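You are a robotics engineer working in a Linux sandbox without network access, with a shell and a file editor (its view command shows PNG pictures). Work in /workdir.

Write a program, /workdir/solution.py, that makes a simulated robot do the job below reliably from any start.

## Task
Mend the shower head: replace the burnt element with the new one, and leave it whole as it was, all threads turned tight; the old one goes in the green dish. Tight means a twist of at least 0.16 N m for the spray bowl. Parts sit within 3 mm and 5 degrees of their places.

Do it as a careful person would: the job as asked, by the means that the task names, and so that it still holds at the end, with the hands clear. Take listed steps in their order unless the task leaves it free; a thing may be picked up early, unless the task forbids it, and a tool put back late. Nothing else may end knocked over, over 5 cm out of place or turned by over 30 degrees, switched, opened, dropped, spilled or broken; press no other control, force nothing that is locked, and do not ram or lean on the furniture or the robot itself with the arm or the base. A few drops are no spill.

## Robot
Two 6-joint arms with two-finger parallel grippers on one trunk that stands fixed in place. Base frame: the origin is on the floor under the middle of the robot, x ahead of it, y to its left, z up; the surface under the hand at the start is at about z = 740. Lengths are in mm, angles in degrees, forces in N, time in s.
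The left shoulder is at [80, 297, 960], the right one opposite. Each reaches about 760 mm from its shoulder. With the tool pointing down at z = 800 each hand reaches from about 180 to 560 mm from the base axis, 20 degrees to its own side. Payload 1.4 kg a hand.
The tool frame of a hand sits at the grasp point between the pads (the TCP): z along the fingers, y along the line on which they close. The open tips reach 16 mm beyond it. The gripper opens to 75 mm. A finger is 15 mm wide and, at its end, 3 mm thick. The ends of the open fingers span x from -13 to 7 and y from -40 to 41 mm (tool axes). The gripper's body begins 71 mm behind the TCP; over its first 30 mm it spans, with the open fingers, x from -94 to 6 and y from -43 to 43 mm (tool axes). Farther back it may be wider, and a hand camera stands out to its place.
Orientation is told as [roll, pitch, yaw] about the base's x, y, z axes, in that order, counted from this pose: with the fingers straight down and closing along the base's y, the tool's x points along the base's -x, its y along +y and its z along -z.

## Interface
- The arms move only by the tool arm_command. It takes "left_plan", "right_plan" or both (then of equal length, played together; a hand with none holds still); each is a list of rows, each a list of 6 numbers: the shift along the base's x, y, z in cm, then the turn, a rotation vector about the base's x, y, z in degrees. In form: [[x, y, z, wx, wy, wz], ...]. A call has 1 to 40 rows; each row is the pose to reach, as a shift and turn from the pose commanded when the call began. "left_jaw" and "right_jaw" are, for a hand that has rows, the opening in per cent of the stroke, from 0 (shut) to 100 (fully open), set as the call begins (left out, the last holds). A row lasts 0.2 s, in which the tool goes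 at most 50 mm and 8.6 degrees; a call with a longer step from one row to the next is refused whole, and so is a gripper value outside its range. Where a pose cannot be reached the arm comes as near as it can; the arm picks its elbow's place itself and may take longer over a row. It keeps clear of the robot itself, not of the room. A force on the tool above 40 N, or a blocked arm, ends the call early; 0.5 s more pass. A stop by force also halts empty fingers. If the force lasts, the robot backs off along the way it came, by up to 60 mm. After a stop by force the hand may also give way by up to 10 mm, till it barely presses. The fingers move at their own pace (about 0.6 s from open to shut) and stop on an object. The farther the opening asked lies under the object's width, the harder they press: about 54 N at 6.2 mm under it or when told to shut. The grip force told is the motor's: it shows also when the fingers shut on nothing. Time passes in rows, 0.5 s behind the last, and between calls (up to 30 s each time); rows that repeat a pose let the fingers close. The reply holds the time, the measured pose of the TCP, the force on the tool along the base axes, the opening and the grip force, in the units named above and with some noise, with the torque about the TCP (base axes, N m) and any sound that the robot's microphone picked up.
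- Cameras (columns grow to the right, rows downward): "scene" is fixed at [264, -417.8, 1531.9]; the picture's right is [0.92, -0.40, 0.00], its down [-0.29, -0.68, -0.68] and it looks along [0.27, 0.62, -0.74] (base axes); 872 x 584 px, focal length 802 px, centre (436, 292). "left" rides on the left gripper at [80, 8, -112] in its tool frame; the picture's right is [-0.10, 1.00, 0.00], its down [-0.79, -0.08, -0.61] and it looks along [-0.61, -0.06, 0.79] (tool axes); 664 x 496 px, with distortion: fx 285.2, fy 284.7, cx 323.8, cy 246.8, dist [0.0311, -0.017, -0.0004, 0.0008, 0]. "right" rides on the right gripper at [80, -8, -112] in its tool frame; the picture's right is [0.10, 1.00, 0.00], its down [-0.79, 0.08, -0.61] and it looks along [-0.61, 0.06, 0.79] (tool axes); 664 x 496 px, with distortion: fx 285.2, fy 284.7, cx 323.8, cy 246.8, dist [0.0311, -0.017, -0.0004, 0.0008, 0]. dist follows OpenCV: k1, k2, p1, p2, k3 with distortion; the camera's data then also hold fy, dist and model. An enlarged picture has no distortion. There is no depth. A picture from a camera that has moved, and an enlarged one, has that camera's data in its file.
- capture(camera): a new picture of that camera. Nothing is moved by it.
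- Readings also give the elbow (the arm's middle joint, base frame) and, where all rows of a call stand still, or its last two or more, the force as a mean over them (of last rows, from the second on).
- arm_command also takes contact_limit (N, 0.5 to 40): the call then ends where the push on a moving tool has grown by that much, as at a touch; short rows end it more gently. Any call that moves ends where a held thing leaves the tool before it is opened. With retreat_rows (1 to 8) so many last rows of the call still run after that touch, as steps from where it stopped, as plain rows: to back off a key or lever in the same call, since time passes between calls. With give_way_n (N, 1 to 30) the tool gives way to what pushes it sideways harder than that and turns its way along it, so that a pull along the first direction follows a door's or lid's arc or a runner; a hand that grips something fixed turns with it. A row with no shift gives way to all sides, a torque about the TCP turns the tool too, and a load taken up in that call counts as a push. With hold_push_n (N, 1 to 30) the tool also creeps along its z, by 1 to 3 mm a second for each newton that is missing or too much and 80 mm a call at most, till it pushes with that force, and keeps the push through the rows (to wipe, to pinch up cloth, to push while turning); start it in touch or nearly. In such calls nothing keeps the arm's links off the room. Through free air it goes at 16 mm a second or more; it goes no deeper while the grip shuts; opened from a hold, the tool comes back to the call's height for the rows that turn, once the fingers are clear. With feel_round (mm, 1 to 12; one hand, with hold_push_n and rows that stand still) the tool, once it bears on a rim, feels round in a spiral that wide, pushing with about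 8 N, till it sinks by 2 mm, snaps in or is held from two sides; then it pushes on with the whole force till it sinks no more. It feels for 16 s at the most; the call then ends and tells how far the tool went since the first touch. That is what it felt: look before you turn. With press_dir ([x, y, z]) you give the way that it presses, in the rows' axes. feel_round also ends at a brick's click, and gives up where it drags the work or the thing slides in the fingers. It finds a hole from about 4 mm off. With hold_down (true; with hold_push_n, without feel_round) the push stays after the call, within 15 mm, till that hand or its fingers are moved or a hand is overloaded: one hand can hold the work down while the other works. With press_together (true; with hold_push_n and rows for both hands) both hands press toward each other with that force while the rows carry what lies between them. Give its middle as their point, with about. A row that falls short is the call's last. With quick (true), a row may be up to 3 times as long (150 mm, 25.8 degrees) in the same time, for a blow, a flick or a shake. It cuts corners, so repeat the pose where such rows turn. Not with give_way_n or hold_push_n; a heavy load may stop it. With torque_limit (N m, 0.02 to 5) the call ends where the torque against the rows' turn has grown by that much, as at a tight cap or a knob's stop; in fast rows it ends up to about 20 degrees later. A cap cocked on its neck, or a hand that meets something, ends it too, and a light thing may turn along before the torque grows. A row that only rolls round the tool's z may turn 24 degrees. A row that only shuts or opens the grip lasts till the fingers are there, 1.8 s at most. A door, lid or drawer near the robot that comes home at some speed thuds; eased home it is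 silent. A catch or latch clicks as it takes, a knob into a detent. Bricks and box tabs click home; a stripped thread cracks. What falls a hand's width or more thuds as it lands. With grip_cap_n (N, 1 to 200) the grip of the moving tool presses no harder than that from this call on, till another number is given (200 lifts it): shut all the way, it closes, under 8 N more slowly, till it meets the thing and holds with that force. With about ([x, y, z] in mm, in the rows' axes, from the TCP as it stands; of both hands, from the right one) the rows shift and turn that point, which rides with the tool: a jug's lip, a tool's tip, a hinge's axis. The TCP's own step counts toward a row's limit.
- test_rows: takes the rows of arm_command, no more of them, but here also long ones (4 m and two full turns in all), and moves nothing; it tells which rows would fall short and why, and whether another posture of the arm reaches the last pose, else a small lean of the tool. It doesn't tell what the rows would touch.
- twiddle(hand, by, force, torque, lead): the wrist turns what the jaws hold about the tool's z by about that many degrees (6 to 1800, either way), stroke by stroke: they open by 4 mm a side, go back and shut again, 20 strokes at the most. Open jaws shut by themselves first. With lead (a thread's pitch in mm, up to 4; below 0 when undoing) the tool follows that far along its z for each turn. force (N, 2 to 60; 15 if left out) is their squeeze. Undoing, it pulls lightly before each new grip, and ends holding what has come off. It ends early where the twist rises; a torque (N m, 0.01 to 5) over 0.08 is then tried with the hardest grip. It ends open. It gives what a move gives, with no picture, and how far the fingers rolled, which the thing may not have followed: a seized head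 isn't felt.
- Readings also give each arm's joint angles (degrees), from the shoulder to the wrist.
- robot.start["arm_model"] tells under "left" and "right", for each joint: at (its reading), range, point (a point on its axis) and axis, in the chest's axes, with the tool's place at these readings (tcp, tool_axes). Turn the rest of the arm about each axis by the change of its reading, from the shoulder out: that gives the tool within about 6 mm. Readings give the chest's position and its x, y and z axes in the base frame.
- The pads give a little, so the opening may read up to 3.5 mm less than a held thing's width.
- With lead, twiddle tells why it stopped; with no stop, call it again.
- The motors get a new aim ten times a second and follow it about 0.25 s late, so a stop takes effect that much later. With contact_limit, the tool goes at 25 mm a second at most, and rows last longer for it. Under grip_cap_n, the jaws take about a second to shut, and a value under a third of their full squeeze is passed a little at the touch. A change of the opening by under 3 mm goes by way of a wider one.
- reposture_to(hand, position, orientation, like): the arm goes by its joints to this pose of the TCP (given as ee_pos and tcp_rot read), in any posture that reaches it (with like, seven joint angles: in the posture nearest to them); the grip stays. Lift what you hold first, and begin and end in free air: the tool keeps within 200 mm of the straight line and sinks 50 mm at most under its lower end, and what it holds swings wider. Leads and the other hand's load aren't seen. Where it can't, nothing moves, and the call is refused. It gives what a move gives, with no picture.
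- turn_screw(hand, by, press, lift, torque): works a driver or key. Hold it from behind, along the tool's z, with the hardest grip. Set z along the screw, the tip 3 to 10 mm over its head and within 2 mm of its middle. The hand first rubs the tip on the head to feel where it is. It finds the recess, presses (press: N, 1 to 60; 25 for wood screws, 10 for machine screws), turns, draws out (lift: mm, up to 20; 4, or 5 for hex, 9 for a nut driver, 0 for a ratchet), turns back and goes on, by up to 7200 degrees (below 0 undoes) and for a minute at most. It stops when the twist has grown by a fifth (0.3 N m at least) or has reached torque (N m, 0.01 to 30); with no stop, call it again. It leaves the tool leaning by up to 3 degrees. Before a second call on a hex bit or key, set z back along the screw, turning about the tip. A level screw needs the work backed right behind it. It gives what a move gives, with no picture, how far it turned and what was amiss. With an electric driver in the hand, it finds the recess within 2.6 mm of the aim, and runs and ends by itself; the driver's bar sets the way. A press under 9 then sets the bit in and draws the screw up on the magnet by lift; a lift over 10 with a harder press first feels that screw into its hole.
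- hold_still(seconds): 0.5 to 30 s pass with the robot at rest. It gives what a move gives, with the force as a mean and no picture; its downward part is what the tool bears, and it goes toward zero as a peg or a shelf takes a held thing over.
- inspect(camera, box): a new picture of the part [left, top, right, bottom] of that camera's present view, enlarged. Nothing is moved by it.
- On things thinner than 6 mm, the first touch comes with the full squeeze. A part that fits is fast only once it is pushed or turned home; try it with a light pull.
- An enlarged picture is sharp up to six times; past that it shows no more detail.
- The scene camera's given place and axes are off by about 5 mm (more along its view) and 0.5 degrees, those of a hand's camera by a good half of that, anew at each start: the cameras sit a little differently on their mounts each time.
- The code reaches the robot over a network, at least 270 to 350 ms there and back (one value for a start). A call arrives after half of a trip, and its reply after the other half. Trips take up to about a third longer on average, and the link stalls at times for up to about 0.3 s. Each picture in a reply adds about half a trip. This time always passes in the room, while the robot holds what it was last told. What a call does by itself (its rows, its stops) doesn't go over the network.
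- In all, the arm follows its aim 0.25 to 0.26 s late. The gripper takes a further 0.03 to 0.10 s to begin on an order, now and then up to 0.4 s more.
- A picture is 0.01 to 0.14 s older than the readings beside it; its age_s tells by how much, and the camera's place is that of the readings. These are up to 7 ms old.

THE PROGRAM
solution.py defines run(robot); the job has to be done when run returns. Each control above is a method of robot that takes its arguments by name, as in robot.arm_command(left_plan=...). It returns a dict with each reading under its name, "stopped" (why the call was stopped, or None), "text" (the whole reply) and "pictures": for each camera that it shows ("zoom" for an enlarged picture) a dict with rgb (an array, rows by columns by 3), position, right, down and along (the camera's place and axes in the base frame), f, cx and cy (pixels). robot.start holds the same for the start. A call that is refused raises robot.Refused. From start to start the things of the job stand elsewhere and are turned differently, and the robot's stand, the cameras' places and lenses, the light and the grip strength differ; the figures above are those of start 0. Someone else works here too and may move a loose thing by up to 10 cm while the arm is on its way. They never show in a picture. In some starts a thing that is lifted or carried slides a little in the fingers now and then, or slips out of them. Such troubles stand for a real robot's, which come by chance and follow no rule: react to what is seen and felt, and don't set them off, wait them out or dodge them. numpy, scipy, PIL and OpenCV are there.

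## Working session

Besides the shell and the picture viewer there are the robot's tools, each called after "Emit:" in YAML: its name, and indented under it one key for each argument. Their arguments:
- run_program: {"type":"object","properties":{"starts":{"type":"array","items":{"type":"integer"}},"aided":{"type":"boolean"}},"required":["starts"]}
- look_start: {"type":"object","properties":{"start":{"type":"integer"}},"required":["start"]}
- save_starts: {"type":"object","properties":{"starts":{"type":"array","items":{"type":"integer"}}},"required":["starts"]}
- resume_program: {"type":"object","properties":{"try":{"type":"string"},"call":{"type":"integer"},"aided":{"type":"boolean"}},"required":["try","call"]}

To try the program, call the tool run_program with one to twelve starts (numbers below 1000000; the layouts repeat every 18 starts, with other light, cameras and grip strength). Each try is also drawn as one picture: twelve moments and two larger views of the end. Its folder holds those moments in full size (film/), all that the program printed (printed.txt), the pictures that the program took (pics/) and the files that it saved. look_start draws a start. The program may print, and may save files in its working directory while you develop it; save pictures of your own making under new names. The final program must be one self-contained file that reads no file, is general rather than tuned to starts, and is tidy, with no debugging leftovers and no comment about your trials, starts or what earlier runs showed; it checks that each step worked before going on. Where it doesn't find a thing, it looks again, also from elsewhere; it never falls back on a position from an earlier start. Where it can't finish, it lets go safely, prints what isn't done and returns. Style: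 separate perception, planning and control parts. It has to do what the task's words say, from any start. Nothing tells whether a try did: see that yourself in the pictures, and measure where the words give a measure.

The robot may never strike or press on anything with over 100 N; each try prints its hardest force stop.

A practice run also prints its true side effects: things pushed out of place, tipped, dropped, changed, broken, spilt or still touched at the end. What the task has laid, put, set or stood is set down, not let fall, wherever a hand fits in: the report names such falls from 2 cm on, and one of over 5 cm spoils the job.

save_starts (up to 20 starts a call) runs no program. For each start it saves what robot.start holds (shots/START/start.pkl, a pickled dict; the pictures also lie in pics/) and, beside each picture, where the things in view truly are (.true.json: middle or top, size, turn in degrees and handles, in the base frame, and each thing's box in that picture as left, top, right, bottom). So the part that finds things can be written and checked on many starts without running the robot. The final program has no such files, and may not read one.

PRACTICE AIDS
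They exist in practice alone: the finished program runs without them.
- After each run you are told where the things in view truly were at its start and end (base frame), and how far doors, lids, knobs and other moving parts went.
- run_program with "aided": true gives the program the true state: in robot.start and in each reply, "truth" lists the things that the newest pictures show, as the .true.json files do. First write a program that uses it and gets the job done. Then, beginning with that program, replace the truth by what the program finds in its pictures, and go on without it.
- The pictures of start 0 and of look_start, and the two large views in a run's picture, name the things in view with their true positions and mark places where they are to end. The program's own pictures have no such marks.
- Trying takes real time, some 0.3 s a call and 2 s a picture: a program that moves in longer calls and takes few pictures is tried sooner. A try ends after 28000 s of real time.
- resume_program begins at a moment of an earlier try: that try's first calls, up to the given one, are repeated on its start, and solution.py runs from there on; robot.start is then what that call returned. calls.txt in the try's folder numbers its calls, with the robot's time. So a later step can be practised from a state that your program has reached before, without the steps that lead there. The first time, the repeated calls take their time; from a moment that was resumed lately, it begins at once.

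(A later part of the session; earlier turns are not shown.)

```bash
cd /workdir; cp /tmp/final_058.py solution.py; md5sum solution.py; cmp solution.py runs/058_start423/solution.py && echo "same as the tried program"; cat runs/063_*/log.txt runs/064_*/log.txt
```

```text
6c6e484fa26eeb8f89dff2e07080153d  solution.py
same as the tried program
gripped again: torque 0.07 width 32.8
undo 0.1:-0.06 0.7:-0.21 1.4:-0.31 3.3:-0.36 4.4:-0.38 6.1:-0.34 7.7:-0.38 9.3:-0.33 10.9:-0.34 12.4:-0.30 13.9:-0.29 15.5:-0.24 17.2:-0.23 18.6:-0.24 20.5:-0.23 21.9:-0.20 23.6:-0.16 25.3:-0.19 26.4:-0.12 28.2:-0.10 29.9:-0.09 31.5:-0.14 33.1:-0.09 34.8:-0.12 35.8:-0.08 37.5:-0.07 39.1:-0.08 40.9:-0.06 42.3:-0.06 43.6:-0.10
tighten 43.5:0.03 41.1:0.09 38.3:0.04 35.9:0.11 33.5:0.09 30.9:0.07 28.5:0.10 25.9:0.11 23.3:0.19 21.0:0.18 18.4:0.26 16.2:0.24 14.1:0.31 11.4:0.32 9.1:0.33 6.9:0.33 4.3:0.33 1.7:0.32 0.2:0.58
gripped again: torque 0.01 width 32.9
undo -0.0:-0.15 0.8:-0.27 1.8:-0.36 3.7:-0.27 4.6:-0.36 6.4:-0.35 8.0:-0.34 9.3:-0.34 10.9:-0.35 12.4:-0.28 14.0:-0.27 15.6:-0.25 17.3:-0.26 18.8:-0.25 20.3:-0.19 22.2:-0.20 23.5:-0.21 25.3:-0.11 27.1:-0.12 28.7:-0.15 30.4:-0.11 31.8:-0.05 33.4:-0.08 34.6:-0.04 36.3:-0.08 37.8:-0.06 39.3:-0.08 40.7:-0.08 42.3:-0.06 43.8:-0.11
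tighten 43.2:0.05 40.9:0.09 38.4:0.09 35.7:0.08 33.4:0.04 30.3:0.08 27.8:0.11 25.4:0.12 23.1:0.13 20.8:0.14 18.2:0.15 15.8:0.25 13.6:0.25 11.3:0.25 8.9:0.31 6.7:0.34 4.2:0.36 1.7:0.31 0.1:0.53
```

```bash
cd /workdir; for d in runs/039_* runs/041_* runs/055_*; do echo "== $d: $(cut -c1-110 $d/printed.txt | uniq -c | head -8 | tr '\n' ';') ... $(tail -1 $d/printed.txt | cut -c1-120)"; done; md5sum solution.py
```

```text
== runs/039_start101:       1 231 Trouble: the spray bowl isn't where it was;      1 351 The shower head is mended.; ... 351 The shower head is mended.
== runs/039_start102:       1 265 Trouble: the spray bowl isn't where it was;      1 297 Trouble: the spray bowl isn't to be seen;      1 327 Trouble: the spray bowl isn't to be seen;      1 357 Trouble: the spray bowl isn't to be seen;      1 387 Trouble: the spray bowl isn't to be seen;      1 417 Trouble: the spray bowl isn't to be seen;      1 447 Trouble: the spray bowl isn't to be seen;      1 476 Trouble: the spray bowl isn't to be seen; ... 476 Not done: screwing the spray bowl on tight.
== runs/039_start103:       1 339 The shower head is mended.; ... 339 The shower head is mended.
== runs/039_start104:       1 340 The shower head is mended.; ... 340 The shower head is mended.
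== runs/039_start105:       1 247 Trouble: the spray bowl isn't where it was;      1 275 Trouble: the spray bowl isn't to be seen;      1 301 Trouble: the spray bowl isn't to be seen;      1 329 Trouble: the spray bowl isn't to be seen;      1 355 Trouble: the spray bowl isn't to be seen;      1 381 Trouble: the spray bowl isn't to be seen;      1 407 Trouble: the spray bowl isn't to be seen;      1 433 Trouble: the spray bowl isn't to be seen; ... 433 Not done: screwing the spray bowl on tight.
== runs/039_start106:       1 154 Trouble: the new element isn't where it was;      1 353 The shower head is mended.; ... 353 The shower head is mended.
== runs/039_start107:       1 254 Trouble: the spray bowl isn't where it was;      1 284 Trouble: the spray bowl isn't to be seen;      1 312 Trouble: the spray bowl isn't to be seen;      1 339 Trouble: the spray bowl isn't to be seen;      1 367 Trouble: the spray bowl isn't to be seen;      1 395 Trouble: the spray bowl isn't to be seen;      1 423 Trouble: the spray bowl isn't to be seen;      1 450 Trouble: the spray bowl isn't to be seen; ... 450 Not done: screwing the spray bowl on tight.
== runs/039_start108:       1 329 The shower head is mended.; ... 329 The shower head is mended.
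== runs/039_start109:       1 365 The shower head is mended.; ... 365 The shower head is mended.
== runs/039_start110:       1 216 Trouble: the spray bowl isn't where it was;      1 242 Trouble: the spray bowl can't be made out in the fingers;      1 377 The shower head is mended.; ... 377 The shower head is mended.
== runs/039_start111:       1 348 The shower head is mended.; ... 348 The shower head is mended.
== runs/039_start112:       1 326 The shower head is mended.; ... 326 The shower head is mended.
== runs/041_start113:       1 174 Trouble: the new element slipped out of the fingers;      1 270 Trouble: the spray bowl slipped out of the fingers;      1 391 The shower head is mended.; ... 391 The shower head is mended.
== runs/041_start114:       1 90 Trouble: the spray bowl slipped out of the fingers;      1 118 Trouble: the spray bowl isn't to be seen;      1 146 Trouble: the spray bowl isn't to be seen;      1 172 Trouble: the spray bowl isn't to be seen;      1 199 Trouble: the spray bowl isn't to be seen;      1 225 Trouble: the spray bowl isn't to be seen;      1 251 Trouble: the spray bowl isn't to be seen;      1 278 Trouble: the spray bowl isn't to be seen; ... 278 Not done: taking off the spray bowl, taking out the chamber, putting the burnt element in the dish, plugging in the 
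== runs/041_start115:       1 350 The shower head is mended.; ... 350 The shower head is mended.
== runs/041_start116:       1 339 The shower head is mended.; ... 339 The shower head is mended.
== runs/041_start117:       1 334 The shower head is mended.; ... 334 The shower head is mended.
== runs/041_start118:       1 319 The shower head is mended.; ... 319 The shower head is mended.
== runs/041_start119:       1 328 The shower head is mended.; ... 328 The shower head is mended.
== runs/041_start120:       1 331 The shower head is mended.; ... 331 The shower head is mended.
== runs/041_start121:       1 354 The shower head is mended.; ... 354 The shower head is mended.
== runs/041_start122:       1 344 The shower head is mended.; ... 344 The shower head is mended.
== runs/041_start123:       1 318 The shower head is mended.; ... 318 The shower head is mended.
== runs/041_start125:       1 327 The shower head is mended.; ... 327 The shower head is mended.
== runs/055_start400:       1 The shower head is mended.; ... The shower head is mended.
== runs/055_start401:       1 The shower head is mended.; ... The shower head is mended.
== runs/055_start402:       1 The shower head is mended.; ... The shower head is mended.
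== runs/055_start403:       1 Trouble: the chamber isn't where it was;      1 The shower head is mended.; ... The shower head is mended.
== runs/055_start404:       1 Trouble: the spray bowl slipped out of the fingers;      1 The shower head is mended.; ... The shower head is mended.
== runs/055_start405:       1 The shower head is mended.; ... The shower head is mended.
== runs/055_start406:       1 Trouble: the new element isn't where it was;      1 The shower head is mended.; ... The shower head is mended.
== runs/055_start407:       1 Trouble: the new element doesn't sit right;      1 Trouble: the spray bowl isn't where it was;      1 The shower head is mended.; ... The shower head is mended.
== runs/055_start408:       1 The shower head is mended.; ... The shower head is mended.
== runs/055_start409:       1 The shower head is mended.; ... The shower head is mended.
== runs/055_start410:       1 The shower head is mended.; ... The shower head is mended.
== runs/055_start411:       1 The shower head is mended.; ... The shower head is mended.
6c6e484fa26eeb8f89dff2e07080153d  solution.py
```

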